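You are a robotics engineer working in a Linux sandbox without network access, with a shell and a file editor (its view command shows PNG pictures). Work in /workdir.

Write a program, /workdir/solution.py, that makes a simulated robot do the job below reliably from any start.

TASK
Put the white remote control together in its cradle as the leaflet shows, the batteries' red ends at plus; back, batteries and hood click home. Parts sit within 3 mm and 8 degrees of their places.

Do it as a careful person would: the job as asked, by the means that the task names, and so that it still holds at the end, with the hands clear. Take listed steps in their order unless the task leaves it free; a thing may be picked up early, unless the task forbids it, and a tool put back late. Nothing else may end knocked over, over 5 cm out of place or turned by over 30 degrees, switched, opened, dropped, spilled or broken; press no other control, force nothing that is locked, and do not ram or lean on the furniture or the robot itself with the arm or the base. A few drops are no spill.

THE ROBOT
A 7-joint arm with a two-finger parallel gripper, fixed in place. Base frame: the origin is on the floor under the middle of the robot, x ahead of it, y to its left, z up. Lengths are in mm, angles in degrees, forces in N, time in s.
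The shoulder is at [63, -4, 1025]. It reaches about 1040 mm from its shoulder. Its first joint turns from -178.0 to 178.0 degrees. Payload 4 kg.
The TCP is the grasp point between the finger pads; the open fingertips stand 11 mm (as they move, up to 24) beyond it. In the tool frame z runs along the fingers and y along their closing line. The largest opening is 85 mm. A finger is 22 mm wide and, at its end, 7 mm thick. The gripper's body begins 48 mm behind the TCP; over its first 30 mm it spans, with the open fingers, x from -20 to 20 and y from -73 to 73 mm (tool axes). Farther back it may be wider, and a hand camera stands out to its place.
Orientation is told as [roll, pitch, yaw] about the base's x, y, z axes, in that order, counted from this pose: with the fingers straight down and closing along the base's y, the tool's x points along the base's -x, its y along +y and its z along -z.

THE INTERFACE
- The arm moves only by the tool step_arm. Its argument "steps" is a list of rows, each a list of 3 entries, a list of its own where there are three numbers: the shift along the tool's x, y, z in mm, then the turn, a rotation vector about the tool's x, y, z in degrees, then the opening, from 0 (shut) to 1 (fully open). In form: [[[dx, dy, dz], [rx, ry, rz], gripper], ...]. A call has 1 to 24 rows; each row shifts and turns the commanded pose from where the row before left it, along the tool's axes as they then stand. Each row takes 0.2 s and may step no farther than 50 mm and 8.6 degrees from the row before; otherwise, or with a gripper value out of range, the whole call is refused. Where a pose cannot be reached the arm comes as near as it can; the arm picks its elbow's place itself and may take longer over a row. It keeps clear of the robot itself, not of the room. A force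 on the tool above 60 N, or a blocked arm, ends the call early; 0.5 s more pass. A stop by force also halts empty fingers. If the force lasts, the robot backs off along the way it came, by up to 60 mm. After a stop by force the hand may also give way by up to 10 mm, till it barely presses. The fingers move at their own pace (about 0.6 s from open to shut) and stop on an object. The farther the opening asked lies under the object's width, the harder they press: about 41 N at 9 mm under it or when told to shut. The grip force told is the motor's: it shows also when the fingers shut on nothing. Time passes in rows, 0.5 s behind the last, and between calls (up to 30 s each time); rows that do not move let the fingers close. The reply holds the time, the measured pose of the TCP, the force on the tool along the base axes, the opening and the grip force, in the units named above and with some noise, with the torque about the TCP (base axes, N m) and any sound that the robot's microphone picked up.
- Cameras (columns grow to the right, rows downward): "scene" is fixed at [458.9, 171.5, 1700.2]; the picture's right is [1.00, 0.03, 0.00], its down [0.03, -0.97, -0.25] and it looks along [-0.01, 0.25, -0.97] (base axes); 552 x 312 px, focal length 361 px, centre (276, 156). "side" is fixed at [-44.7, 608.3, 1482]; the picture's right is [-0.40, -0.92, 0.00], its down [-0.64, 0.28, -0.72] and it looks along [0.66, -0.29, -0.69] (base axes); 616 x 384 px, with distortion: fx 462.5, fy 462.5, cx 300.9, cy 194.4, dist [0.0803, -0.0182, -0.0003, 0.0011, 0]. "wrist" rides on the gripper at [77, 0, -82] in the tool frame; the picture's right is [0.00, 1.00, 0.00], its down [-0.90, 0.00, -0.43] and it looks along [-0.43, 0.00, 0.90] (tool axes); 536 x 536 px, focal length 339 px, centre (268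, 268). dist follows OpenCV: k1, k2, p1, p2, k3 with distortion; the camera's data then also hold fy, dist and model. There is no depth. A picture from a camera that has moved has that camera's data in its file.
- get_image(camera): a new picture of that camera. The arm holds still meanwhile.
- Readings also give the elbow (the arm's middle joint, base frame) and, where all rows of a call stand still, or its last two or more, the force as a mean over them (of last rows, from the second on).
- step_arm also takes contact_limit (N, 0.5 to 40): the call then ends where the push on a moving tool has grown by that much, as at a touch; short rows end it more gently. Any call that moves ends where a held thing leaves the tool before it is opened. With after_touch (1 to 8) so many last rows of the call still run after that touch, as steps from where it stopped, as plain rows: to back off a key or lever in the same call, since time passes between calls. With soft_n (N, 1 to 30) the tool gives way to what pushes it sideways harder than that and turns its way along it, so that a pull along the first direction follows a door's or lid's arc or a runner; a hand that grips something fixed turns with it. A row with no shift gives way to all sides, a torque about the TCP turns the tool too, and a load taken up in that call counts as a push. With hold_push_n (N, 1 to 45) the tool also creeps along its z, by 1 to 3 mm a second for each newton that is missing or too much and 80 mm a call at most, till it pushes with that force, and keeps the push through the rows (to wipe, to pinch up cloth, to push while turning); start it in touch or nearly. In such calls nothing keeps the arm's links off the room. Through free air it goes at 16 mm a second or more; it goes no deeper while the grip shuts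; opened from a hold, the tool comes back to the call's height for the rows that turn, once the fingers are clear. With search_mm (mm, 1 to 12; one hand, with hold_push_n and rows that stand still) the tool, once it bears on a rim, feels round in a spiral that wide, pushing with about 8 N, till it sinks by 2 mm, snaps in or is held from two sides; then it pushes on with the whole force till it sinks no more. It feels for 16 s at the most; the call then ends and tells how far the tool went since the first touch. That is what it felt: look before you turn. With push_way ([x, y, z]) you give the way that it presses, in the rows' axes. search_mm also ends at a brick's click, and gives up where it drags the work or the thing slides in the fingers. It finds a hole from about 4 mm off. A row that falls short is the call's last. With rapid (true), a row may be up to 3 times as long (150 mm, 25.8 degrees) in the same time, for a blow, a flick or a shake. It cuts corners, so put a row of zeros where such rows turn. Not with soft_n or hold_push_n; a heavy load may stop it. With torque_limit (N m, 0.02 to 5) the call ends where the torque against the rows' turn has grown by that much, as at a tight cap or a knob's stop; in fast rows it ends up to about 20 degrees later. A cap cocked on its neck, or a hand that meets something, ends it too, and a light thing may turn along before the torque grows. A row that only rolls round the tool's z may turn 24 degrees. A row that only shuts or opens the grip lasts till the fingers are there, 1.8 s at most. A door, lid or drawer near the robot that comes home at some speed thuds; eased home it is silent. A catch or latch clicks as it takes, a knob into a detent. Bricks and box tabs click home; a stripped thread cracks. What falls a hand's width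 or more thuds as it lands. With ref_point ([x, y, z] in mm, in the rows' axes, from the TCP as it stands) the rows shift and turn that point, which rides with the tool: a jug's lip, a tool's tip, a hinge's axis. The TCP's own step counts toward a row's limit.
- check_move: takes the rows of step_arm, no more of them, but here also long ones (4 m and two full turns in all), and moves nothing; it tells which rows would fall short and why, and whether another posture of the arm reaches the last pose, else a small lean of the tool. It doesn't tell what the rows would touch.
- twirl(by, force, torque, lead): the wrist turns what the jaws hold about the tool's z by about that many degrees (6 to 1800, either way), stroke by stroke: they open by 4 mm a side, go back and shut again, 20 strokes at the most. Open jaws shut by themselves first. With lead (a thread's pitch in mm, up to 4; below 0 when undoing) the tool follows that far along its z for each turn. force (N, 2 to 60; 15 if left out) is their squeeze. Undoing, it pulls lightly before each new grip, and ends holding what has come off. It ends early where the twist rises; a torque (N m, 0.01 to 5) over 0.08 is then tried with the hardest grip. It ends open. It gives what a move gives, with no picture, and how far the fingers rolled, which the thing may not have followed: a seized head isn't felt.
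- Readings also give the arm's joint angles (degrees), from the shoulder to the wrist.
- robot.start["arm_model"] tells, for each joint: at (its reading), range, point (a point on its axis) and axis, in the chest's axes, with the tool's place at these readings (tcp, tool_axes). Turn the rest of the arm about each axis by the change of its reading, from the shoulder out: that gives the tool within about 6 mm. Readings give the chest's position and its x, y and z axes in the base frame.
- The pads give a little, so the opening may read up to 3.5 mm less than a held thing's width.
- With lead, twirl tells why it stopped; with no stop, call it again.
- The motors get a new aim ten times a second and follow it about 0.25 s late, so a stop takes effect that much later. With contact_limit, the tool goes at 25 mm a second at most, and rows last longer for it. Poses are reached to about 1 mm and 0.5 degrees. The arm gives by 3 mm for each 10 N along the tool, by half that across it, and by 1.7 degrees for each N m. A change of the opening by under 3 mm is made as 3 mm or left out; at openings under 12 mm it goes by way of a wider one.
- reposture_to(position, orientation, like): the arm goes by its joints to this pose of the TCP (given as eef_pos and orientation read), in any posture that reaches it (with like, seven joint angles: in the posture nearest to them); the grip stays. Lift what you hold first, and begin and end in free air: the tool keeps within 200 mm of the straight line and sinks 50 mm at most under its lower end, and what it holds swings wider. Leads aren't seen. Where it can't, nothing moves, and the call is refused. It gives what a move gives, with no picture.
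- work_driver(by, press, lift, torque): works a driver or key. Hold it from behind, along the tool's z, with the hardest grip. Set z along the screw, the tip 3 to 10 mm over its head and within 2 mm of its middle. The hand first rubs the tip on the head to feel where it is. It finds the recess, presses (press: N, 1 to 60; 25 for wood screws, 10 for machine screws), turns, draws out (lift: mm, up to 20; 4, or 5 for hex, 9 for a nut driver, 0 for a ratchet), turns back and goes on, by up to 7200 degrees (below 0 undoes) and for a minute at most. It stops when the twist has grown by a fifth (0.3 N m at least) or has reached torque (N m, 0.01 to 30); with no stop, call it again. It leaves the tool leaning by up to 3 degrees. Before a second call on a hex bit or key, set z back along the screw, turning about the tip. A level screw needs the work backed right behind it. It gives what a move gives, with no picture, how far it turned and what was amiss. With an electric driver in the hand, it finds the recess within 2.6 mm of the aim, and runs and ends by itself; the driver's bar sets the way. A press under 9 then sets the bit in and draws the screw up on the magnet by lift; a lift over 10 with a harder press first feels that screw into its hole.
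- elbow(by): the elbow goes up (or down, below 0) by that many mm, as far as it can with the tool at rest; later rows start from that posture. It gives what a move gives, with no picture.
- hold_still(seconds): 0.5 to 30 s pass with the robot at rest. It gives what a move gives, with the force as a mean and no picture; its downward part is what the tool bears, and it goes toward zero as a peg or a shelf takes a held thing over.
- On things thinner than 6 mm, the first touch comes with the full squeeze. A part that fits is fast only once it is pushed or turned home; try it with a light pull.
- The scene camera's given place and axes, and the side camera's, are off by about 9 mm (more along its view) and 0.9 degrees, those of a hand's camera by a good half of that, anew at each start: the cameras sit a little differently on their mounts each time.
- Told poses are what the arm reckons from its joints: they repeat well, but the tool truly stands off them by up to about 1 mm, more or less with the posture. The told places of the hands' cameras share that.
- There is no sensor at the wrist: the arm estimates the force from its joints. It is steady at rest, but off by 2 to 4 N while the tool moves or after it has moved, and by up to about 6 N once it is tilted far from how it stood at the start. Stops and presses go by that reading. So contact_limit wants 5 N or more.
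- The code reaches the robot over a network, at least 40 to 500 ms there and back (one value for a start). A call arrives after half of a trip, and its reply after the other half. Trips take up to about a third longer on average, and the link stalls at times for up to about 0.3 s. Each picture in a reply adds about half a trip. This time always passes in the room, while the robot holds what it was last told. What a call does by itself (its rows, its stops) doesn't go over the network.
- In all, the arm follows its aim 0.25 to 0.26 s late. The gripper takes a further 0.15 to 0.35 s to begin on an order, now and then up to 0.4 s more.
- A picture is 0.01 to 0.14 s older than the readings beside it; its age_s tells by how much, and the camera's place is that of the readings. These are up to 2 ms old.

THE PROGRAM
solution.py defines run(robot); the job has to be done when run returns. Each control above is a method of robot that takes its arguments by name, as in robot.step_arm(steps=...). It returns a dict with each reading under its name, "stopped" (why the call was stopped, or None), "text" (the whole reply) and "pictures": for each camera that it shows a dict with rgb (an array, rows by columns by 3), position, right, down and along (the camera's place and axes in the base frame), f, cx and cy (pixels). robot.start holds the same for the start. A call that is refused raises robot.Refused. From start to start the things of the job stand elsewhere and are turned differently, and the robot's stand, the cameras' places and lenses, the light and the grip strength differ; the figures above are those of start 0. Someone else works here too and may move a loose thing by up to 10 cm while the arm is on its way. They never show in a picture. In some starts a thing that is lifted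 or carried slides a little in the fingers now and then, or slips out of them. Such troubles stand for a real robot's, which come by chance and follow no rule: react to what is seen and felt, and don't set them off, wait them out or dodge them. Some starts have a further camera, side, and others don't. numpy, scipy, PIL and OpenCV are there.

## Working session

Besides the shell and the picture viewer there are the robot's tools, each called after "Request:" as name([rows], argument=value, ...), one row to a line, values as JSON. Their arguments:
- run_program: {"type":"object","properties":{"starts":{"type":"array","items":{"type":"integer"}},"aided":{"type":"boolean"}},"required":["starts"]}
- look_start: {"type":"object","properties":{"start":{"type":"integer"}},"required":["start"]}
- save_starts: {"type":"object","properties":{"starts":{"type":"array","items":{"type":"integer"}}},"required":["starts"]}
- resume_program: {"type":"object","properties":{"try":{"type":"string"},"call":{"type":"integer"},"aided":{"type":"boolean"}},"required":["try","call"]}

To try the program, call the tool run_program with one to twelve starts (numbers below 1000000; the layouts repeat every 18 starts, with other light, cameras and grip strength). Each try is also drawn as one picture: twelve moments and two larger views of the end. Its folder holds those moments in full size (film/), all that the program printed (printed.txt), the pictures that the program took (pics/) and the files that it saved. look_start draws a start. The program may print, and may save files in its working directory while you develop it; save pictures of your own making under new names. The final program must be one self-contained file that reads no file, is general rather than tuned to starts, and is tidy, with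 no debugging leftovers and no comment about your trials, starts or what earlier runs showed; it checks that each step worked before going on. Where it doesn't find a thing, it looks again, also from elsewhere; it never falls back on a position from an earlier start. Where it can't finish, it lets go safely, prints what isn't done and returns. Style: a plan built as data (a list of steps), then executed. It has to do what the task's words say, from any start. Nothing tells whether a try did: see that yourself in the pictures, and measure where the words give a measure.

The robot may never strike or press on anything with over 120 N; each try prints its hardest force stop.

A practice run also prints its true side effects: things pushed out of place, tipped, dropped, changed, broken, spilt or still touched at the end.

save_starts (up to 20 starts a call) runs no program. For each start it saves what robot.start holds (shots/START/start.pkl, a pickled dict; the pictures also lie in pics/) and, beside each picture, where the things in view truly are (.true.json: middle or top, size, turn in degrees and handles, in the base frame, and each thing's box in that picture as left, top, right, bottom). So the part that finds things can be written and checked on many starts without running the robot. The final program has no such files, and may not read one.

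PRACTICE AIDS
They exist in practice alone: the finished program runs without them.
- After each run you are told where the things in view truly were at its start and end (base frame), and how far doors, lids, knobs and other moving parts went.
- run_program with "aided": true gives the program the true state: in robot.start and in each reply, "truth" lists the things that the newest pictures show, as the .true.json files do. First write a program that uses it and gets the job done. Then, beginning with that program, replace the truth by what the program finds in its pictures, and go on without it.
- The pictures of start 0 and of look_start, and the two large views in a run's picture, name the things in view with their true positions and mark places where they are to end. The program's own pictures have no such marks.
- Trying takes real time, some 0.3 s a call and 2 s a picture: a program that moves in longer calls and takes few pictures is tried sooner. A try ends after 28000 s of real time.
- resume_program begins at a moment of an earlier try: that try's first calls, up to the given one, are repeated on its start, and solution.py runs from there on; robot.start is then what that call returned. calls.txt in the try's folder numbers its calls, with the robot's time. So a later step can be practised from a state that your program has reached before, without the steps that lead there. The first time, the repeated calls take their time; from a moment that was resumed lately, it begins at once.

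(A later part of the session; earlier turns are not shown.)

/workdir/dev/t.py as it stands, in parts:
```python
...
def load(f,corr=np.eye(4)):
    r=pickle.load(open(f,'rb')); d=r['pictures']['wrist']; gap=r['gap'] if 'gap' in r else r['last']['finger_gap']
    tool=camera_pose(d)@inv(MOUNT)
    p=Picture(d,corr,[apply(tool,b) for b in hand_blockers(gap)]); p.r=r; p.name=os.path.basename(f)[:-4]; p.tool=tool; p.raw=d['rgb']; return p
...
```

```bash
cd /workdir && cat src/d_parts.py
```

```text
# ---------------------------------------------------------------- the parts
# Each has x along its length and z up, with z = 0 on its top face (the shell: on its floor;
# a battery: on its axis). The fingers close along y.

KEYS = [(x, y) for x in (-21, -7, 7, 23) for y in (-12.5, 0, 12.5) if (x, y) != (23, 0)]
KEY_HOLES = [(x + 47, y) for x, y in KEYS]


def spots(centres, z=0.0):
    return np.array([(x, y, z) for x, y in centres])


def plus_mark(y):
    return [box_edge("ink", -43, -36.9, 0.68, -7.5, 0, "LR", 0.7, 5, y),
            box_edge("ink", -40.65, -39.25, 3, -7.5, 0, "-+", 0.7, 5, y)]


BOARD = Shape([("wood", 1, np.vstack([border(-243, 243, 123, step=30), area(-200, 200, -10, 10, step=50)])),
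               ("wood", -1, border(-257, 257, 137, step=30))])
SHELL = Shape([("white", 1, area(-76, -24, -14, 14, step=13)), ("white", 1, area(19, 61, -6, 6, step=14)),
               ("white", 1, border(-84, 84, 22, 5, 10)), ("white", -1, border(-90, 90, 28, 5, 10)),
               ("white", -1, circle(-5, 0, 9)), ("white", -.3, spots(KEY_HOLES))],
              [round_edge("light", KEY_HOLES, 4.05, hole=True),
               round_edge("light", [(-5, 0)], 13.2, hole=True, count=36),
               box_edge("white", -86, 86, 24, 7, sides="-LR", corner=6, step=5)])
RIM = Shape([("white", 1, border(-85, 85, 23, step=10)), ("white", -1, border(-90, 90, 28, step=10))],
            [box_edge("white", -86, 86, 24, sides="-LR", corner=6, step=2.5),
             *(box_edge("white", -86, 86, 2.5, sides="+", corner=0, step=1, at=y) for y in (-16, 16))])
ROCKER = Shape([("blue", 1, np.vstack([circle(0, 0, 0, count=1), circle(0, 0, 14.5, count=20)])),
                ("blue", -1, circle(0, 0, 18, -1, 20))],
               [round_edge("blue", [(0, 0)], 15.95, wall=2.4, count=48)])
MAT = Shape([("black", 1, np.vstack([border(-28, 28, 17.5), area(-14, 14, -6, 6, step=14)])),
             ("black", -.4, border(-32, 32, 21.5, -1)), ("red", .15, spots([(23, -12.5)])),
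             ("dot", .7, spots(KEYS)), ("dot", -.5, area(-14, 14, -12.5, 12.5, step=14))],
            [round_edge("black", KEYS, 2.82, wall=0, hole=True, count=8)])
CIRCUIT = Shape([("green", 1.5, np.vstack([border(-49, 49, 17.5), spots([(-12, 0)])])),
                 ("green", -1.5, border(-54, 54, 22, -1)),
                 ("green", -.4, np.vstack([spots([(-13.7, -15), (-13.7, 15)]), spots([(-36, 5), (49, 0)], 3)]))],
                [box_edge("green", -51.2, 51.1, 19.4, wall=1.4, corner=2),
                 round_edge("green", [(-13.7, -15), (-13.7, 15)], 2.5, wall=1.4, hole=True)])
WINDOW = Shape([("red", 1, np.vstack([area(-11, 11, 0, 0, z, 3) for z in (-0.5, -3)])),
                ("red", -2, border(-15.5, 15.5, 6, 0, 4))],
               [box_edge("red", -12.8, 12.8, 1.15, sides="LR", corner=1.5, step=1.5),
                box_edge("red", -12.8, 12.8, 1.15, sides="-+", corner=0.6, step=0.3),
                upright_edge("red", 12.8, 1.15, 6)])
PANE = Shape([("red", 1, area(-11, 11, -4.5, 4.5, step=3)), ("red", -2, border(-16, 16, 9, -1, 4))],
             [box_edge("red", -12.8, 12.8, 5.75, wall=1.8, corner=1.5, step=1.5)])
BACK = Shape([("white", 2, area(-28, 84, -22, 22, step=16)), ("white", 1, border(-84, -40, 22, -9.2)),
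              ("white", -2, border(-90, 90, 29, -6, 9)),
              ("white", -.25, spots([(-40, -16.2), (-40, 17)], -7.5))],
             [box_edge("white", -32.8, 86.2, 24.1, sides="+LR", corner=6, step=4),
              box_edge("white", -86.1, -32.8, 24.2, -9.2, sides="-LR", corner=6, step=4),
              *plus_mark(-16.15), *plus_mark(17.05)])
BATTERY = Shape([("yellow", 1, area(-19, 9, -3, 3, 2, 3)), ("red", .5, area(13.5, 18.5, -2.5, 2.5, 2, 2.5)),
                 ("yellow", -2, border(-25, 14, 7.5, 0, 5))],
                [rod_flanks("yellow", -19, 9, 4.85), rod_flanks("red", 13, 19, 5),
                 rod_band("red", 11.2, 5.25, -1), rod_band("yellow", -20.9, 5.25, -1), rod_band("red", 20.5, 5.25, 1)])
HOOD = Shape([("white", 3, area(-23, 24, -22, 22, step=8)), ("white", -3, border(-31, 31, 29, -3)),
              ("ink", -1, area(-20, 6, -8, 8, step=4)), ("ink", .3, area(12, 21, -8, 8, step=3))],
             [box_edge("white", -25.65, 25.7, 24, corner=6),
              *(box_edge("ink", x - 0.57, x + 0.57, 9.5, wall=0, sides="-+", corner=1.5)
                for x in (12.05, 15.05, 18.05, 21.05))])
```

```bash
cd /workdir && sed -n 1,330p src/e_job.py
```

```text
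# ---------------------------------------------------------------- the plan
# Places are in the site's frame: on the board's top under the middle of the shell,
# x towards the window end, y towards the leaflet.

FLOOR, RIM_HEIGHT = 13.6, 20.6
BOARD_MIDDLE = (0, -45, 10)
SURVEYS = [BOARD_MIDDLE, (200, -45, 10), (-200, -45, 10)]
PERCH = (93.3, 0, 24.6)     # where a window that has tipped over is stood up, on the cradle's end
CLEARING = (122, -44, 2.4)  # a free spot on the board
BOARD_HEIGHT, BOARD_THICKNESS = 775.0, 35.0

# The board, the shell with its pins and the cradle, as boxes: x from and to, y from and to, top.
FIXTURES = [(-250, 250, -175, 85, 0), (-86, 86, -24, 24, FLOOR),
            (-86, 86, -24.5, -21.5, RIM_HEIGHT), (-86, 86, 21.5, 24.5, RIM_HEIGHT),
            (-86.5, -83.5, -24, 24, RIM_HEIGHT), (79, 86.5, -24, 24, RIM_HEIGHT),
            (10, 14, -17, -13, 22), (10, 14, 13, 17, 22),
            (-95, -86, -32, 32, 18.6), (-95, -66, -32, -24, 18.6), (-95, -66, 24, 32, 18.6),
            (86, 95, -32, 32, 18.6), (66, 95, -32, -24, 18.6), (66, 95, 24, 32, 18.6), (-12, 12, 24, 32, 18.6)]


@dataclass
class Part:
    name: str
    shape: Shape
    length: float
    width: float
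    rest: float             # its height on its stand
    depth: float            # how far below it the fingertips go
    squeeze: float          # how far under its width the fingers are told to shut
    hold: float = 0.0       # where along it they take it
    lean: float = 0.0       # the pitch with which they take it; it goes into its seat tilted back by as much
    leeway: float = 10.0    # held farther than this from there, it cannot be fitted
    symmetry: float = 360   # the turn after which it looks the same
    turns: float = 180      # the turn from one way of taking it to the next
    merit: float = 0.15     # the least with which it counts as seen
    rolls: bool = False     # it is round about its length
    flat: bool = False      # it can be dragged into its seat
    fallen: "Part" = None   # what it is like when it has tipped over

    @property
    def forms(self):
        return [self, self.fallen] if self.fallen else [self]

    @property
    def ends(self):
        return np.array([(-self.length / 2, 0, 0), (self.length / 2, 0, 0)])

    @property
    def corners(self):
        return np.vstack([self.ends + [0, side * self.width / 2, 0] for side in (-1, 1)])


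@dataclass
class Step:
    part: Part
    seat: tuple             # x, y, z, yaw
    carry: float            # its height on the way
    entry: float            # its height just before it can meet the seat
    tips: float = 0.0       # the fingertips stay above this until then
    inside: float = None    # lowered, it must get below this; without, it is let go at the entry
    press: str = None       # "held" in the fingers, or let go and with their "tips"
    fills: tuple = None     # the box that it adds to the fixtures


@dataclass
class Sighting:
    form: Part
    pose: np.ndarray
    quality: float          # the share of its edges that fit
    merit: float            # that, times the likeness of its colours


@dataclass
class Grasp:
    cost: float
    tool: np.ndarray
    pose: np.ndarray        # the part's
    width: float
    depth: float
    usual: bool             # the part can be fitted from it


CELL = Part("battery", BATTERY, 44, 10.4, rest=11.2, depth=3.8, squeeze=6, turns=90, rolls=True)
PLAN = [
    Step(Part("rocker", ROCKER, 32, 32, rest=14.35, depth=3.5, squeeze=4, symmetry=0, turns=30, flat=True),
         seat=(-5, 0, 16, -90), carry=36, entry=21.5, inside=18.6, fills=(-21, 11, -16, 16, 16.3)),
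    Step(Part("key mat", MAT, 60, 39, rest=14.4, depth=3.5, squeeze=4, leeway=25, turns=90, flat=True),
         seat=(47, 0, 16.3, 0), carry=36, entry=22, tips=21.2, fills=(17, 77, -20, 20, 16.3)),
    Step(Part("circuit board", CIRCUIT, 102, 39, rest=13.4, depth=3.9, squeeze=5, hold=30, lean=4, flat=True),
         seat=(25.7, 0, 17.8, 0), carry=36, entry=26, inside=24.5, fills=(-25, 77, -20, 20, 17.8)),
    Step(Part("window", WINDOW, 25.6, 2.4, rest=19.6, depth=3.8, squeeze=2.4, symmetry=180, turns=90, merit=0.5,
              fallen=Part("window", PANE, 25.6, 12, rest=8, depth=2.2, squeeze=4, symmetry=180, turns=90)),
         seat=(82.3, 0, 25.7, -90), carry=44, entry=33.8, inside=28, fills=(81, 84, -13, 13, 25.7)),
    Step(Part("back", BACK, 172, 48, rest=20.1, depth=7, squeeze=9, hold=10, leeway=30),
         seat=(0, 0, 31.1, 0), carry=47, entry=38, inside=33.2, press="held", fills=(-33, 86, -24, 24, 31.1)),
    Step(CELL, seat=(-57.5, -7.1, 24, 0), carry=45, entry=31.5, press="tips", fills=(-80, -35, -12, -2, 29)),
    Step(CELL, seat=(-57.5, 7.1, 24, 0), carry=45, entry=31.5, tips=29.3, press="tips", fills=(-80, -35, 2, 12, 29)),
    Step(Part("hood", HOOD, 51.4, 48, rest=14.25, depth=5.7, squeeze=9, turns=90),
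         seat=(-60.4, 0, 31.4, 0), carry=48, entry=38, inside=33.6, press="held"),
]

# Views of the shell: the spot looked at, the hand's yaw and pitch, and the camera's distance.
CALIBRATION_VIEWS = [((25, 0, FLOOR), -90, 10, 220), ((25, 0, FLOOR), -180, 0, 170),
                     ((-35, 0, FLOOR), -90, 0, 160), ((75, 0, FLOOR), -90, 0, 160),
                     ((25, 0, FLOOR), 0, 22, 160), ((25, 0, FLOOR), 0, -12, 175), ((25, 0, FLOOR), 0, 0, 150)]
LEANS = sorted(((pitch, roll) for pitch in span(40, 5) for roll in span(40, 5)), key=lambda lean: np.hypot(*lean))


# ---------------------------------------------------------------- the job

def ways_to_take(part):
    """Tuples of cost, turn, hold, pitch, roll, width and whether it is a usual way; the cheapest first."""
    ways = []
    for turn in np.arange(0, 360, part.turns):
        across = bool(part.symmetry and turn % 180)
        length, width = (part.width, part.length) if across else (part.length, part.width)
        sense = round(np.cos(np.radians(turn)))
        for hold in span(max(length / 2 - 7, 7.5), 2.5):
            aside = abs(hold - sense * part.hold)
            usual = not across and aside <= part.leeway
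            cost = 0.1 * aside + bool(turn) + 4 * (not usual)
            for lean in span(24, 2):
                leans = [(sense * part.lean + lean, 0)] + [(0, lean)] * (part.rolls and not across)
                ways += [(cost + 0.3 * abs(lean), turn, hold, pitch, roll, width, usual) for pitch, roll in leans]
    return sorted(ways)


def recognise(part, pictures, guess, places):
    """Looks for the part near the guess and the places; it counts as tilted only where that fits clearly better."""
    spins, rocks = bool(part.symmetry), not part.rolls
    pose, quality = measure(part.shape, pictures, guess, (3, 3, 3, 4 * spins, 2, 2 * rocks))
    for tilt in (0, 15, 45):
        step, rise, lean, margin = (4, 7, 10, 0.07) if tilt else (0, 3, 2, 0)
        turns = spread(0, 0, 0, span(8 * spins, 4), span(tilt, 15), span(tilt * rocks, 15))
        for _, fit in search(part.shape, pictures, places, turns, (2, 2, 2, 2 * spins, step, step * rocks), 1):
            for _ in range(2):
                fit, share = measure(part.shape, pictures, fit, (3, 3, rise, 4 * spins, lean, lean * rocks))
            if share > quality + margin:
                pose, quality = fit, share
        if quality > 0.9:
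            break
    return Sighting(part, pose, quality, quality * likeness(part.shape.patches, pictures, pose[None])[0])


class Job:
    def __init__(self, robot):
        self.robot, self.arm = robot, Arm(robot)
        self.mounts = [inv(self.arm.pose) @ camera_pose(robot.start["pictures"]["wrist"])]
        self.correction = np.eye(4)
        self.site = None
        self.stands = {}        # where each kind of part lay at first
        self.grasp = None       # the held part's pose in the tool frame
        self.width = 0.0        # its size between the fingers
        self.tried = []         # the grasps that failed on the step's part
        self.done = []

    # ------------------------------------------------------------ looking

    @property
    def mount(self):
        """The wrist camera's pose on the tool, as told."""
        first = self.mounts[0]
        return first @ frame(*np.median([numbers(inv(first) @ mount) for mount in self.mounts], axis=0))

    def picture(self):
        self.arm.stay(2)
        data = self.robot.get_image(camera="wrist")["pictures"]["wrist"]
        self.mounts.append(inv(self.arm.pose) @ camera_pose(data))
        tool = camera_pose(data) @ inv(self.mount)
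        return Picture(data, self.correction, [apply(tool, box) for box in hand_boxes(self.arm.gap)])

    def look(self, spot, yaw, pitch=0, distance=140):
        """A picture of a spot on the site, with the hand open and leaning as far as its reach asks."""
        for more, roll in LEANS:
            tool = self.site @ frame(*spot, yaw, pitch + more, roll) @ DOWN
            camera = tool @ self.mount
            tool[:3, 3] -= apply(camera, [0, -0.15 * distance, distance]) - tool[:3, 3]
            if self.arm.reaches(tool) and tool[2, 3] > self.site[2, 3] + 60:
                self.arm.opening = OPEN
                self.arm.travel(tool, self.site[2, 3] + 70)
                return self.picture()
        raise OutOfView("a view is out of reach")

    def survey(self, spot):
        return self.look(spot, -90, 15, 350)

    def on_site(self, pose):
        return numbers(inv(self.site) @ pose)

    def height(self, pose):
        return pose[2, 3] - self.site[2, 3]

    def seat(self, step):
        return self.site @ frame(*step.seat)

    # ------------------------------------------------------------ getting to know the site

    def wide_pictures(self):
        """Pictures of the table: from the fixed cameras, then from the hand, held high here and there."""
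        for camera in sorted(set(self.robot.start["pictures"]) - {"wrist"}):
            yield Picture(self.robot.get_image(camera=camera)["pictures"][camera])
        for turn in (0, 40, 80, 0, -40, -80):
            tool = frame(yaw=turn) @ frame(480, 0, BOARD_HEIGHT + 380, -30) @ DOWN
            self.arm.travel(tool, tool[2, 3])
            yield self.picture()

    def find_site(self):
        for picture in self.wide_pictures():
            boards = search(BOARD, [picture], spread(span(900, 16) + 200, span(900, 16), BOARD_HEIGHT),
                            spread(0, 0, 0, np.arange(0, 180, 6)), (12, 12, 25, 4))
            for _, board in boards[:2]:
                facing = board[:2, 1] @ board[:2, 3] > 0
                self.site = board @ frame(yaw=0 if facing else 180) @ frame(y=-BOARD_MIDDLE[1])
                overview = self.survey(BOARD_MIDDLE)
                shells = search(SHELL, [overview], self.site @ spread(span(120, 4), span(120, 4), FLOOR),
                                spread(0, 0, 0, np.arange(0, 360, 5)), (3, 3, 12, 3), 4)
                for _, shell in shells:
                    shell, quality = measure(SHELL, [overview], shell, (4, 4, 15, 2, 0.1, 0.1))
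                    if quality > 0.7:
                        self.site = frame(*numbers(shell)[:4]) @ frame(z=-FLOOR)
                        return
        raise Trouble("the shell in its cradle was not found")

    def calibrate(self):
        """Works out the shell's pose and how the wrist camera truly sits, from several views and a touch."""
        shell, matches = self.site @ frame(z=FLOOR), []
        for view in CALIBRATION_VIEWS:
            picture = self.look(*view)
            places = shell @ spread(span(21, 3), span(21, 3), span(8, 8))
            for _, pose in search(SHELL, [picture], places, [np.eye(4)], (2, 2, 5, 1), 1):
                pose, quality = measure(SHELL, [picture], pose, (3, 3, 6, 1.5, 1, 1))
                if quality > 0.7:
                    matches.append(match_edges(SHELL, picture, inv(picture.camera) @ pose, 2))
        if len(matches) < 5:
            raise Trouble("the shell was not seen well enough")
        for touched in (False, True):
            values = np.zeros(12 + len(SHELL.edges) + 3 * len(matches))
            shell = self.site @ frame(z=FLOOR)
            for _ in range(2):
                values, miss = adjust(matches, shell, (20, 20, 0.15 if touched else 20, 2, 0, 0),
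                                      (10, 10, 15, 1, 1, 1), values)
            self.site = shell @ frame(*values[:6]) @ frame(z=-FLOOR)
            note("cal", len(matches), numbers(self.site)[:4], values[6:12], np.mean(np.abs(miss) < 0.8), np.abs(values[15:]).max())
            if np.mean(np.abs(miss) < 0.8) < 0.85:
                raise Trouble("the views of the shell disagree")
            if not touched:
                floor = min(self.touch((x, 0), FLOOR + 4, 9) for x in (-50, -45))
                self.site = raised(self.site, floor - FLOOR)
                self.arm.move(raised(self.arm.aim, 50))
        self.correction = self.correction @ frame(*values[6:12])

    def get_bearings(self):
        for chances in (2, 1, 0):
            try:
                self.find_site()
                return self.calibrate()
            except Trouble as trouble:
                if not chances:
                    raise
                print(f"{trouble}; looking again")

    def follow_shell(self):
        """Keeps the site with the shell, which has some play in its cradle; looks for it if it has been moved."""
        closed = [step for step in self.done if step.part.shape is BACK]
        shape, height = (BACK, closed[0].seat[2]) if closed else (RIM, RIM_HEIGHT)
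        for yaw, distance, within in ((-90, 170, 0), (0, 170, 0), (-90, 350, 120), (-90, 170, 9), (0, 170, 9)):
            picture, pose = self.look((0, 0, height), yaw, 0, distance), raised(self.site, height)
            places, turns = pose @ spread(span(within, 3), span(within, 3)), spread(0, 0, 0, span(within / 4, 3))
            for _, start in search(shape, [picture], places, turns, (2, 2, 0, 2), 1) if within else [(1, pose)]:
                pose, quality = measure(shape, [picture], start, (1, 1, 0.1, 0.5, 0, 0))
                note("follow", numbers(inv(raised(self.site, height)) @ pose)[:4], quality)
                if quality > 0.6:
                    self.site = raised(pose, -self.height(pose))
                    if distance < 200:
                        return
        raise Lost("the shell is not seen in its cradle any more")

    def touch(self, spot, height, by):
        """Feels down with shut fingers from this height; gives the height of what they meet."""
        self.arm.opening = 0
        tool = self.site @ frame(*spot, height + tip_length(0)) @ DOWN
        self.arm.travel(raised(tool, 8), self.site[2, 3] + 70)
        self.arm.land(tool, [(0, 0, 0)], 0.4)
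        if not self.arm.lower(by + 6) and not self.arm.snapped:
            raise Trouble("the fingers felt nothing where they should")
        return self.height(self.arm.pose) - tip_length(0)

    # ------------------------------------------------------------ finding a part

    def fitted(self, part, pose):
        """Whether this is where such a part has been fitted already."""
        place = self.on_site(pose)[:2]
        return any(done.part is part and norm((place - done.seat[:2]) / [25, 6]) < 1 for done in self.done)

    def guesses(self, step, expected):
        """Poses where the part may be, each with the way along which it may be far off."""
        if expected is not None:
            yield expected, np.array([0, 0, 1])
        given = []
        for spot in SURVEYS:
            overview, found = self.survey(spot), []
            for form in step.part.forms:
                places = self.site @ spread(span(270, 3), span(144, 3) + BOARD_MIDDLE[1], form.rest)
                turns = spread(0, 0, 0, step.seat[3] + span(form.symmetry / 2, 6))
                found += search(form.shape, [overview], places, turns, (2, 2, 3, 3 * bool(form.symmetry)))
            found = [(score, pose) for score, pose in found if not self.fitted(step.part, pose)]
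            found.sort(key=lambda entry: -entry[0])
            note("cand", *[f"{s:.2f}@{np.round(numbers(inv(self.site) @ p)[:4])}" for s, p in found[:3]])
            limit = len(given) + 3
            for score, pose in found:
                tries = sum(norm((pose - other)[:2, 3]) < 25 for other in given)
                if score > 0.5 * found[0][0] and tries < 2 and len(given) < limit:
                    given.append(pose)
                    yield pose, (pose - overview.camera)[:3, 3]

    def inspect(self, part, guess, way):
        """Looks at the guess closely, from two sides."""
        x, y, z, yaw = self.on_site(guess)[:4]
        yaws = (0, -90) if abs(yaw + 90) < 45 else (-90, 0)
        pictures = [self.look((x, y, z), turn, 0, max(140, part.length)) for turn in yaws]
        places = np.concatenate([frame(*way * (height - z) / way[2]) @ guess @ spread(span(9, 3), span(9, 3))
                                 for height in np.arange(4 - BOARD_THICKNESS, 44, 3)])
        return max((recognise(form, pictures, guess, places) for form in part.forms), key=lambda seen: seen.merit)

    def credible(self, step, seen):
        """Whether the sighting is good enough, and neither of a fitted part nor of what lies under the seat."""
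        offset = self.on_site(seen.pose)[:3] - step.seat[:3]
        if self.fitted(step.part, seen.pose) or norm(offset[:2]) < 4 and offset[2] < -5:
            return False
        return seen.quality > 0.55 and seen.merit > step.part.merit
```

```bash
cd /workdir && sed -n 331,620p src/e_job.py
```

```text
    def locate(self, step, expected):
        """The first clear sighting of the part, or else the best of the fair ones."""
        fair = []
        for guess, way in self.guesses(step, expected):
            try:
                seen = self.inspect(step.part, guess, way)
            except OutOfView:
                continue
            note("seen", numbers(inv(self.site) @ seen.pose), f"q{seen.quality:.2f} s{seen.merit / (seen.quality + 1e-6):.2f}", "" if seen.form is step.part else "flat")
            if self.credible(step, seen):
                if seen.quality > 0.75 and seen.merit > 0.3:
                    return seen
                fair.append(seen)
        if not fair:
            raise Lost("it was not found")
        return max(fair, key=lambda seen: seen.quality)

    # ------------------------------------------------------------ taking and holding

    def clearance(self, points):
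        """How far the points stay above the fixtures and the fitted parts."""
        x, y, z = apply(inv(self.site), points).T
        x0, x1, y0, y1, top = np.array(FIXTURES + [step.fills for step in self.done]).T[..., None]
        return np.where((x0 < x) & (x < x1) & (y0 < y) & (y < y1), z - top, z + BOARD_THICKNESS).min()

    def rate(self, cost, tool, pose, width, depth, usual):
        """The grasp, lifted as far as the fingers need room; it costs more for that, and the more
        its fingers come down where they have failed before. None if it is no good."""
        points = apply(tool, swept(width))
        short = max(0.0, 0.25 - self.clearance(np.vstack([points, apply(tool, BODY)])))
        cost += short + 8 * max(0.0, short - max(0.0, depth - 4))
        for other in self.tried[1:]:
            x, y, _ = np.abs(apply(inv(other.tool), points)).T
            cost += 5 * np.mean((x < 13) & (other.width / 2 < y) & (y < other.width / 2 + 12))
        if depth - short > 1 and self.arm.reaches(raised(tool, 22)):
            return Grasp(cost, raised(tool, short), pose, width, depth - short, usual)
        return None

    def choose_grasp(self, part, pose):
        """The best way to take the part that is within reach and leaves the fingers room, or None."""
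        best = None
        for cost, turn, hold, pitch, roll, width, usual in ways_to_take(part):
            if best and cost >= best.cost:
                break
            turned = pose @ frame(yaw=turn, roll=roll)
            tips = turned @ frame(hold, 0, 5 * abs(np.sin(np.radians(pitch))) - part.depth, 0, pitch) @ DOWN
            held = turned @ frame(yaw=-(turn % part.symmetry)) if part.symmetry else turned
            grasp = self.rate(cost, tips @ frame(z=-tip_length(width)), held, width, part.depth, usual)
            if grasp and (not best or grasp.cost < best.cost):
                best = grasp
        return best

    def take(self, part, grasp, carry):
        """Shuts the fingers on the part, again if they ride up on it, and lifts it to that height."""
        arm, tool = self.arm, grasp.tool
        note("take", numbers(inv(grasp.pose) @ tool @ frame(z=tip_length(grasp.width)) @ DOWN), grasp.cost, grasp.depth, grasp.usual)
        self.tried.append(grasp)
        arm.opening = grasp.width + 7
        arm.travel(raised(tool, grasp.depth + 8), self.site[2, 3] + 65)
        if arm.lower(grasp.depth + 6):
            raise Trouble("the fingers met something on their way down")
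        for chances in (2, 1, 0):
            arm.land(tool, [(0, 0, 20)], 0.22)
            arm.grip(grasp.width - part.squeeze)
            x, y, rise, _, pitch, _ = numbers(inv(grasp.tool @ DOWN) @ arm.pose @ DOWN)
            note("grip", numbers(inv(grasp.tool @ DOWN) @ arm.pose @ DOWN), arm.gap)
            if abs(arm.gap - grasp.width) > 1.5 or max(abs(y), rise) > 1.8:
                raise Trouble("the fingers did not close on it")
            if rise < max(0.5, grasp.depth - 3) or not chances:
                break
            arm.grip(grasp.width + 7)
            tool = raised(grasp.tool, -0.4 * rise)
        self.grasp = inv(grasp.tool @ DOWN @ frame(x, 0, rise, 0, pitch) @ DOWN) @ grasp.pose
        self.width, arm.snapped = grasp.width, False
        lowest = apply(grasp.pose, part.ends)[:, 2].min() - self.site[2, 3]
        arm.move(raised(arm.aim, max(carry - lowest, 12)), stride=12)
        self.check_grasp(part)
        self.tried.clear()

    def check_grasp(self, part):
        """Measures how the part lies in the fingers; gives how far it has moved there."""
        picture = self.picture()
        if abs(self.arm.gap - self.width) > 1.5:
            raise Slipped("the part slipped out of the fingers")
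        if self.width != part.width or part.width < 5:
            return 0
        tool = picture.told @ inv(self.mount)
        slack = (2, 0.2, 0.5, 0.3 * bool(part.symmetry), 1.0, 0.2 * (not part.rolls))
        fits = [measure(part.shape, [picture], tool @ self.grasp @ frame(x), slack) for x in (0, -4, 4)]
        pose, quality = max(fits, key=lambda fit: fit[1] - 0.01 * norm((inv(tool @ self.grasp) @ fit[0])[:3, 3]))
        change = inv(tool @ self.grasp) @ pose
        note("held", numbers(change), *[f"q{f[1]:.2f}" for f in fits])
        if quality > 0.5:
            self.grasp = self.grasp @ change
        return norm(apply(change, part.ends) - part.ends, axis=1).max()

    # ------------------------------------------------------------ fitting

    def tool_over(self, step, height, shift=(0, 0)):
        """The tool's pose that has the held part at this height over its seat."""
        x, y, _, yaw = step.seat
        tool = self.site @ frame(x, y, height, yaw) @ frame(*shift, pitch=-step.part.lean) @ inv(self.grasp)
        return raised(tool, max(0, step.tips + self.site[2, 3] - lowest_tip(tool, step.part.width)))

    def line_up(self, step, shift):
        """Brings the part over its seat, again if it has moved in the fingers."""
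        for _ in range(4):
            self.arm.land(self.tool_over(step, step.entry, shift), apply(self.grasp, 0.6 * step.part.ends), 0.22)
            if self.check_grasp(step.part) < 0.5:
                return

    def insert(self, step):
        """Lowers the held part into its seat; where it catches, it is tried a little to the side."""
        arm, part = self.arm, step.part
        arm.move(self.tool_over(step, step.carry), stride=20)
        self.check_grasp(part)
        for shift in ((0, 0), (0, -0.6), (0, 0.6), (0.8, 0), (-0.8, 0), (0, -1.2), (0, 1.2)):
            self.line_up(step, shift)
            note("over", numbers(inv(self.site @ frame(*step.seat)) @ arm.pose @ self.grasp))
            if step.inside is None:
                return
            arm.lower(self.height(arm.pose @ self.grasp) - step.seat[2] + 4)
            note("down", True, numbers(inv(self.site @ frame(*step.seat)) @ arm.pose @ self.grasp))
            if self.height(arm.pose @ self.grasp) < step.inside:
                return
            arm.move(raised(arm.aim, step.entry - self.height(arm.pose @ self.grasp)), stride=5)
        raise Trouble("it does not go into its seat")

    def let_go(self):
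        self.grasp = None
        self.arm.grip(max(1.1 * self.arm.gap + 4, 13.5))
        self.arm.move(raised(self.arm.aim, 30), stride=12)

    def put_down(self, pose):
        tool = pose @ inv(self.grasp)
        self.arm.travel(raised(tool, 20), tool[2, 3] + 30, stride=20)
        self.arm.land(raised(tool, 7), [self.grasp[:3, 3]], 0.3)
        self.arm.lower(10)
        self.let_go()

    # ------------------------------------------------------------ moves; each gives where the part should be after it

    def stand_up(self, step, seen):
        """Pinches the ends of a window that lies flat with a corner of the leaning fingers and turns
        it upright onto the perch. Where there is no room for that, it is moved to the clearing first."""
        pane = seen.form
        pose = frame(*numbers(seen.pose)[:4]) if seen.pose[2, 2] > 0.99 else seen.pose
        pose = raised(pose, np.clip(step.part.width - self.clearance([pose[:3, 3]]), 0, 1.5))
        grasps = [self.choose_grasp(pane, pose)]
        for turn in (90, -90):
            across = pose @ frame(yaw=turn)
            tool = across @ frame(-3.3, 0, -pane.depth, 0, -35) @ DOWN @ frame(-11, 0, -tip_length(pane.length))
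            grasps.append(self.rate(10 * tool[2, 2], tool, across, pane.length, pane.depth, True))
        grasp = min(filter(None, grasps), key=lambda grasp: grasp.cost, default=None)
        if not grasp:
            raise Lost("the fingers cannot get at it")
        self.take(pane, grasp, step.carry)
        if grasp is grasps[0]:
            self.put_down(self.site @ frame(*CLEARING, step.seat[3]))
            return self.site @ frame(*CLEARING, step.seat[3])
        self.put_down(self.site @ frame(*PERCH, pitch=90))
        return self.site @ frame(*PERCH, step.seat[3]) @ frame(z=pane.width / 2)

    def nudge(self, step, pose):
        """Drags a part that rests on top of its seat into it, under the shut fingertips."""
        arm = self.arm
        x, y, z, yaw = self.on_site(pose)[:4]
        self.touch((x, y), z + 7, 11)
        start = raised(arm.aim, -2)
        turn = (step.seat[3] - yaw + 180) % 360 - 180
        shift = self.site[:3, :2] @ np.subtract(step.seat[:2], (x, y))
        goal = frame(*shift * (1 + 0.8 / max(norm(shift), 4))) @ start @ frame(yaw=-turn)
        rounds = [frame(*offset) @ goal for offset in circle(0, 0, 1.2, count=8)]
        arm.move(start, goal, *rounds, goal, stride=0.6, pressing=True)
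        note("nudged", arm.force, numbers(inv(self.site) @ arm.pose @ DOWN))
        arm.move(raised(arm.aim, 30))
        return self.seat(step)

    def centre(self, step, pose):
        """Shuts the fingers just over the rim, which pushes a part that caught on it to the middle."""
        arm, width = self.arm, step.part.width
        arm.opening = width + 14
        along = self.on_site(pose)[0]
        tool = self.site @ frame(along, 0, RIM_HEIGHT + 0.4 + tip_length(width), step.seat[3]) @ DOWN
        arm.travel(raised(tool, 10), self.site[2, 3] + 70)
        if not arm.lower(9):
            arm.land(tool, [(0, 0, 20)], 0.3)
            arm.grip(width + 0.5)
            arm.grip(width + 6)
        arm.move(raised(arm.aim, 30))
        return self.site @ frame(along, 0, RIM_HEIGHT, step.seat[3])

    def transfer(self, step, grasp):
        """Takes the part to its seat or, if it cannot be fitted from this grasp, to its stand."""
        self.take(step.part, grasp, step.carry)
        if not grasp.usual:
            self.put_down(self.stands[step.part.name])
            return self.stands[step.part.name]
        self.insert(step)
        if step.press == "held":
            self.arm.push()
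            note("snap", self.arm.snapped, numbers(inv(self.site @ frame(*step.seat)) @ self.arm.pose @ self.grasp))
        self.let_go()
        return self.seat(step)

    def press_home(self, step, pose):
        """Presses on the part with the shut fingertips."""
        x, y, z = self.on_site(pose)[:3]
        self.touch((x + step.part.hold, y), z + 9, 12)
        note("touch", self.height(self.arm.pose) - tip_length(0))
        self.arm.push()
        note("snap", self.arm.snapped, self.height(self.arm.pose) - tip_length(0))
        self.arm.move(raised(self.arm.aim, 30))
        return self.seat(step)

    # ------------------------------------------------------------ one step of the plan

    def advance(self, step, seen, moves):
        """Makes the move that the part, lying like this, needs next. Gives where it should be then,
        or None if it sits already."""
        if seen.form is not step.part:
            return self.stand_up(step, seen)
        part, pose = step.part, seen.pose
        misfit = apply(inv(self.seat(step)) @ pose, part.corners) - part.corners
        aside, above = np.abs(misfit[:, :2]).max(), misfit[:, 2].max()
        unclicked = step.press and not self.arm.snapped
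        if aside < 2.5 and above < 2.5 and (not unclicked or moves.count("press") > 2):
            if unclicked:
                print(f"{part.name}: it sits and has been pressed, but no click was heard")
            return None
        if step.press and aside < 2.5 and above < (8 if step.press == "tips" else 3):
            moves.append("press")
            return self.press_home(step, pose)
        grasp = self.choose_grasp(part, pose)
        x, y, _, yaw = self.on_site(pose)[:4]
        in_shell = abs(x) < 84 and abs(y) < 16 and abs(yaw - step.seat[3]) < 25
        if part.flat and in_shell and (not grasp or moves[-2:] != ["nudge"] * 2 and (aside < 8 or grasp.depth < 3)):
            moves.append("nudge")
            on_rim = part.symmetry and step.seat[2] + above > RIM_HEIGHT + 1.5 and np.abs(misfit[:, 1]).max() > 2
            return self.centre(step, pose) if on_rim else self.nudge(step, pose)
        if not grasp:
            raise Lost("the fingers cannot get at it")
        moves.append("transfer")
        return self.transfer(step, grasp)

    def fit(self, step):
        """Looks at the part and does what is still to be done with it, until it sits."""
        self.tried, self.arm.snapped = [], False
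        expected, moves = None, []
        self.follow_shell()
        for _ in range(20):
            try:
                seen = self.locate(step, expected)
                self.stands.setdefault(step.part.name, seen.pose)
                expected = self.advance(step, seen, moves)
                if expected is None:
                    return
            except Lost:
                raise
            except Trouble as trouble:
                print(f"{step.part.name}: {trouble}; looking again")
                note("TROUBLE", trouble)
                if isinstance(trouble, Slipped):
                    self.grasp = None
                self.withdraw(self.stands.get(step.part.name))
                expected = None
        raise Lost("it does not sit in its place")

    def withdraw(self, stand=None):
        """Puts what the fingers hold back on its stand, opens them and lifts them clear."""
        if self.grasp is not None and stand is not None:
            with suppress(Trouble):
                return self.put_down(stand)
        with suppress(Trouble):
            self.let_go()


def run(robot):
    job = Job(robot)
    try:
        job.get_bearings()
        for step in PLAN:
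            note("==", step.part.name)
            job.fit(step)
            job.done.append(step)
        print("The remote control is put together.")
    except Trouble as trouble:
        print(f"Stopped: {trouble}. Not done:", ", ".join(step.part.name for step in PLAN[len(job.done):]))
    job.withdraw()
```

```bash
cd /workdir && ls runs/028_start1018 runs/028_start1018/pics; cat runs/028_start1018/calls.txt | head -30; cat runs/028_start1018/printed.txt | head -40; cat dev/build.sh dev/debug.py dev/drop.py dev/shift.py dev/sum.sh dev/story.sh
```

```text
runs/028_start1018:
calls.txt
film
film.png
log.txt
p001.pkl
p003.pkl
p005.pkl
pics
printed.txt
solution.py
start.pkl

runs/028_start1018/pics:
000_scene.json
000_scene.png
000_side.json
000_side.png
000_wrist.json
000_wrist.png
001_scene.json
001_scene.png
003_scene.json
003_scene.png
005_scene.json
005_scene.png
1 0.1 s get_image
2 1.1 s step_arm
3 1.2 s get_image
4 2.2 s step_arm
5 2.3 s get_image
6 3.3 s step_arm
7 4.1 s step_arm
8 5.6 s step_arm
the arm did not get there: stopped in row 2: the arm was blocked (arm near the robot's body); the commanded pose is now the measured one; looking again
the arm did not get there: stopped in row 2: the arm was blocked (arm near the robot's body); the commanded pose is now the measured one; looking again
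Stopped: the arm did not get there: out of reach. Not done: rocker, key mat, circuit board, window, back, battery, battery, hood
#!/bin/bash
# dev/build.sh            -> final program (note lines stripped)
# dev/build.sh extra...   -> program with dev hooks
cd /workdir
if [ $# -eq 0 ]; then cat src/a_head.py src/b_vision.py src/c_arm.py src/d_parts.py src/e_job.py | grep -v '^ *note(' > solution.py
else cat src/a_head.py src/b_vision.py src/c_arm.py src/d_parts.py src/e_job.py "$@" > solution.py; fi
python3 -c "import ast;ast.parse(open('solution.py').read())"; wc -l solution.py

# ---- development hooks
import pickle as _pk, time as _tm
np.set_printoptions(suppress=True, linewidth=200, precision=2)
_LOG = open('log.txt', 'w')
_J = {}
def note(*a):
    print(f"[{_J.get('n',0)}|{_J.get('t',0):.0f}]", *[f'{x:.2f}' if isinstance(x, float) else x for x in a], file=_LOG, flush=True)
_init, _run = Job.__init__, run
def _init2(self, robot):
    _init(self, robot); _J['job'] = self
Job.__init__ = _init2
class _Spy:
    def __init__(s, r): s._r = r; s.start = r.start; s.Refused = r.Refused
    def step_arm(s, **k):
        _J['n'] = _J.get('n', 0) + 1
        r = s._r.step_arm(**k); _J['t'] = r['time']
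        x = [l[:110] for l in r['text'].splitlines() if not l.startswith(('time','eef','orient','force:','torque:','finger_gap','grip_force','joint','elbow','chest','mean force')) and 'as much as was asked' not in l]
        if x: note('   !', *x, r['force'])
        return r
    def get_image(s, **k):
        _J['n'] = _J.get('n', 0) + 1
        r = s._r.get_image(**k); j = _J['job']
        _pk.dump(dict(pictures=r['pictures'], truth=r.get('truth'), gap=j.arm.gap, tool=j.arm.pose, site=j.site, corr=j.correction, mount=j.mount, grasp=j.grasp, step=len(j.done)), open(f"p{_J['n']:03d}.pkl", 'wb'))
        if r.get('truth') and j.site is not None:
            for t in r['truth']:
                c = apply(inv(j.site), t['centre']); key = (t['name'], c[1] > 0 and 'yellow' in t['name'])
                if abs(c[0]) < 330 and -260 < c[1] < 110 and (key not in _J or norm(_J[key][:3] - c) > 1.5 or abs(_J[key][3] - t['tilt']) > 1.5):
                    _J[key] = np.r_[c, t['tilt']]
                    if len(j.done) or j.correction[0, 3]: note('      T', t['name'], np.round(c, 1), 'yaw', round(t['yaw'] - numbers(j.site)[3], 1), 'tilt', t['tilt'], np.round(np.array(t['foot_top_z']) - j.site[2, 3], 1))
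        return r
def run(robot):
    t0 = _tm.process_time()
    if '_STATE' not in globals(): _pk.dump({k: v for k, v in robot.start.items() if k != 'truth'}, open('start.pkl', 'wb'))
    try: _run(_Spy(robot))
    finally: note('cpu', _tm.process_time() - t0)

# ---- development: let each part fall once on its way, to practise the recovery
_insert, _fit = Job.insert, Job.fit
_D = dict(seen=set())
def _insert2(self, step):
    k = [i for i, s in enumerate(PLAN) if s is step][0]
    rng = np.random.default_rng(int(abs(self.mounts[0][0, 3] + self.robot.start['eef_pos'][0]) * 10) * 8 + k + SEED)
    if k in _D['seen'] or k not in DROPS: return _insert(self, step)
    _D['seen'].add(k); arm = self.arm
    way = arm.way(self.tool_over(step, step.carry), 20); at = int(rng.integers(0, len(way))); rows = []
    for i, pose in enumerate(way[:at + 3]):
        st = inv(arm.aim) @ pose; arm.aim = pose
        if i >= at: arm.opening = self.width + 3.5
        rows.append([st[:3, 3].tolist(), rotation_vector(st).tolist(), arm.opening / OPEN])
    note("DROP", at, len(way)); arm.send(rows); arm.stay(3)
    raise Slipped("forced")
def _fit2(self, step):
    try: _fit(self, step)
    except Lost as e: note("LOST", e); print("LOST", step.part.name, e); self.withdraw()
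Job.insert, Job.fit = _insert2, _fit2

# ---- development: pretend that the board has been moved
_follow = Job.follow_shell
def _follow2(self):
    if len(self.done) in (2, 6): self.site = self.site @ frame(*((60, -45, 0, 7) if len(self.done) == 2 else (-8, 5, 0, -2)))
    _follow(self)
Job.follow_shell = _follow2
#!/bin/bash
# summary of a run: dev/sum.sh 020
cd /workdir/runs
for d in $(ls -d $1_start* | sort -V); do echo "--- $d $(tail -n1 $d/printed.txt | cut -c1-70)"; awk '/== /{p=$3} /TROUBLE|nudged|   !/ && !/heard: snap/{print "  ",p,substr($0,1,130)} /held/{s=$0; gsub(/.*held \[|\].*/,"",s); n=split(s,a," "); if (a[1]^2+a[3]^2>1||a[5]^2>2.3) print "  ",p,substr($0,1,100)}' $d/log.txt; done
#!/bin/bash
# one line per part: what happened
cd /workdir/runs
for d in "$@"; do echo "--- $d"; awk '
function nums(s,n,  a,i,o){gsub(/^[^[]*\[[^[]*\[ */,"",s); gsub(/\].*/,"",s); split(s,a," "); o=""; for(i=1;i<=n;i++) o=o sprintf("%s%.0f",i>1?",":"",a[i]); return o}
/== /{printf "\n%s:",$3} /DROP/{printf " DROP"} / seen /{split($1,c,/[\[|]/); printf " s%s(%s)%s",c[2],nums($0,6),($0~/q(0.[6-9]|1)/)?"":"?"} / take /{printf " T%s",($NF=="True")?"":"u"} /nudged/{printf " N"} / touch /{printf " P"}
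/TROUBLE/&&!/forced/{printf " !%s",($0~/met some/)?"met":($0~/not close/)?"close":($0~/slipped/)?"slip":($0~/seat/)?"seat":substr($0,index($0,"TROUBLE")+8,30)} /LOST/{printf " LOST %s",substr($0,index($0,"LOST")+5,24)} END{print ""}' $d/log.txt | sed 1d; done
```

```bash
cd /workdir && cat runs/028_start1018/log.txt; python3 - <<'E'
import pickle, numpy as np
s=pickle.load(open('runs/028_start1018/start.pkl','rb'))
print(s['text']); print({k:v for k,v in s.items() if k not in('pictures','text')})
E
ls runs | tail -20; ls shots
```

```text
[2|1]    ! out of reach, approached as far as the arm can: row 2 (row 2: the arm would meet the robot's body; short by 20 stops so far: 1 stopped in row 2: the arm was blocked (arm near the robot's body); the commanded pose is now the measured one [-1.3, 0.3, -0.1]
[4|2]    ! out of reach, approached as far as the arm can: row 2 (row 2: the arm would meet the robot's body; short by 20 stops so far: 2 stopped in row 2: the arm was blocked (arm near the robot's body); the commanded pose is now the measured one [-0.8, -0.7, 0.5]
[6|3]    ! out of reach, approached as far as the arm can: row 1 (row 1: the arm would meet the robot's body; short by 10 stops so far: 2 [-1.6, -0.2, 0.2]
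[7|4]    ! stops so far: 2 [-1.1, -0.3, 0.3]
[8|6]    ! out of reach, approached as far as the arm can: row 3 (row 3: the arm would meet the robot's body; short by 9. stops so far: 3 stopped in row 3: the arm was blocked (arm near the robot's body); the commanded pose is now the measured one [-0.8, -0.1, 0.4]
[8|6] cpu 0.51
time: 0.0
eef_pos: [-28.7, 374.8, 1083.3]
orientation: [0.0, -0.1, 0.1]
force: [0.0, 0.0, 0.0]
torque: [0.0, 0.0, 0.0]
finger_gap: 85.2
grip_force: 0.0
joint angles: [86.4, 11.4, -20.8, 87.7, 4.1, 81.8, 72.6]
elbow: [71.1, 79.9, 1438.0]
chest position: [0.1, -0.0, 1024.9]
chest axes: [[1.0, 0.0002, 0.0], [-0.0002, 1.0, 0.0], [0.0, 0.0, 1.0]]
{'stopped': None, 'time': 0.0, 'eef_pos': [-28.7, 374.8, 1083.3], 'orientation': [0.0, -0.1, 0.1], 'force': [0.0, 0.0, 0.0], 'torque': [0.0, 0.0, 0.0], 'finger_gap': 85.2, 'grip_force': 0.0, 'joint angles': [86.4, 11.4, -20.8, 87.7, 4.1, 81.8, 72.6], 'elbow': [71.1, 79.9, 1438.0], 'chest position': [0.1, -0.0, 1024.9], 'chest axes': [[1.0, 0.0002, 0.0], [-0.0002, 1.0, 0.0], [0.0, 0.0, 1.0]], 'arm_model': {'at': [86.42, 11.37, -20.81, 87.66, 4.1, 81.77, 72.62], 'range': [[-175.0, 175.0], [-126.0, 126.0], [-175.0, 175.0], [2.0, 145.0], [-175.0, 175.0], [-117.0, 117.0], [-175.0, 175.0]], 'point': [[60.0, 0.0, -128.4], [65.4, -0.3, 0.0], [74.3, 40.6, 206.3], [70.8, 80.2, 413.0], [2.9, 275.1, 383.4], [-28.7, 375.1, 368.1], [-28.7, 374.9, 200.6]], 'axis': [[0.0, 0.0, 1.0], [-0.9981, 0.0624, 0.0], [-0.0123, -0.1967, -0.9804], [-0.9547, -0.2892, 0.07], [0.2966, -0.9441, 0.1441], [-0.954, -0.2998, -0.0008], [-0.001, 0.0007, 1.0]], 'slides': [False, False, False, False, False, False, False], 'tcp': [-28.5, 374.8, 58.6], 'tool_axes': [[-1.0, -0.0012, -0.001], [-0.0012, 1.0, -0.0007], [0.001, -0.0007, -1.0]]}}
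024_start1003
024_start1004
024_start1006
024_start1007
024_start1008
024_start1011
025_start1006
026_start1006
027_start1003
027_start1004
027_start1005
027_start1006
027_start1008
027_start1011
028_start1013
028_start1014
028_start1015
028_start1016
028_start1017
028_start1018
0
1
10
11
12
13
14
15
16
17
2
3
4
5
6
7
8
9
```

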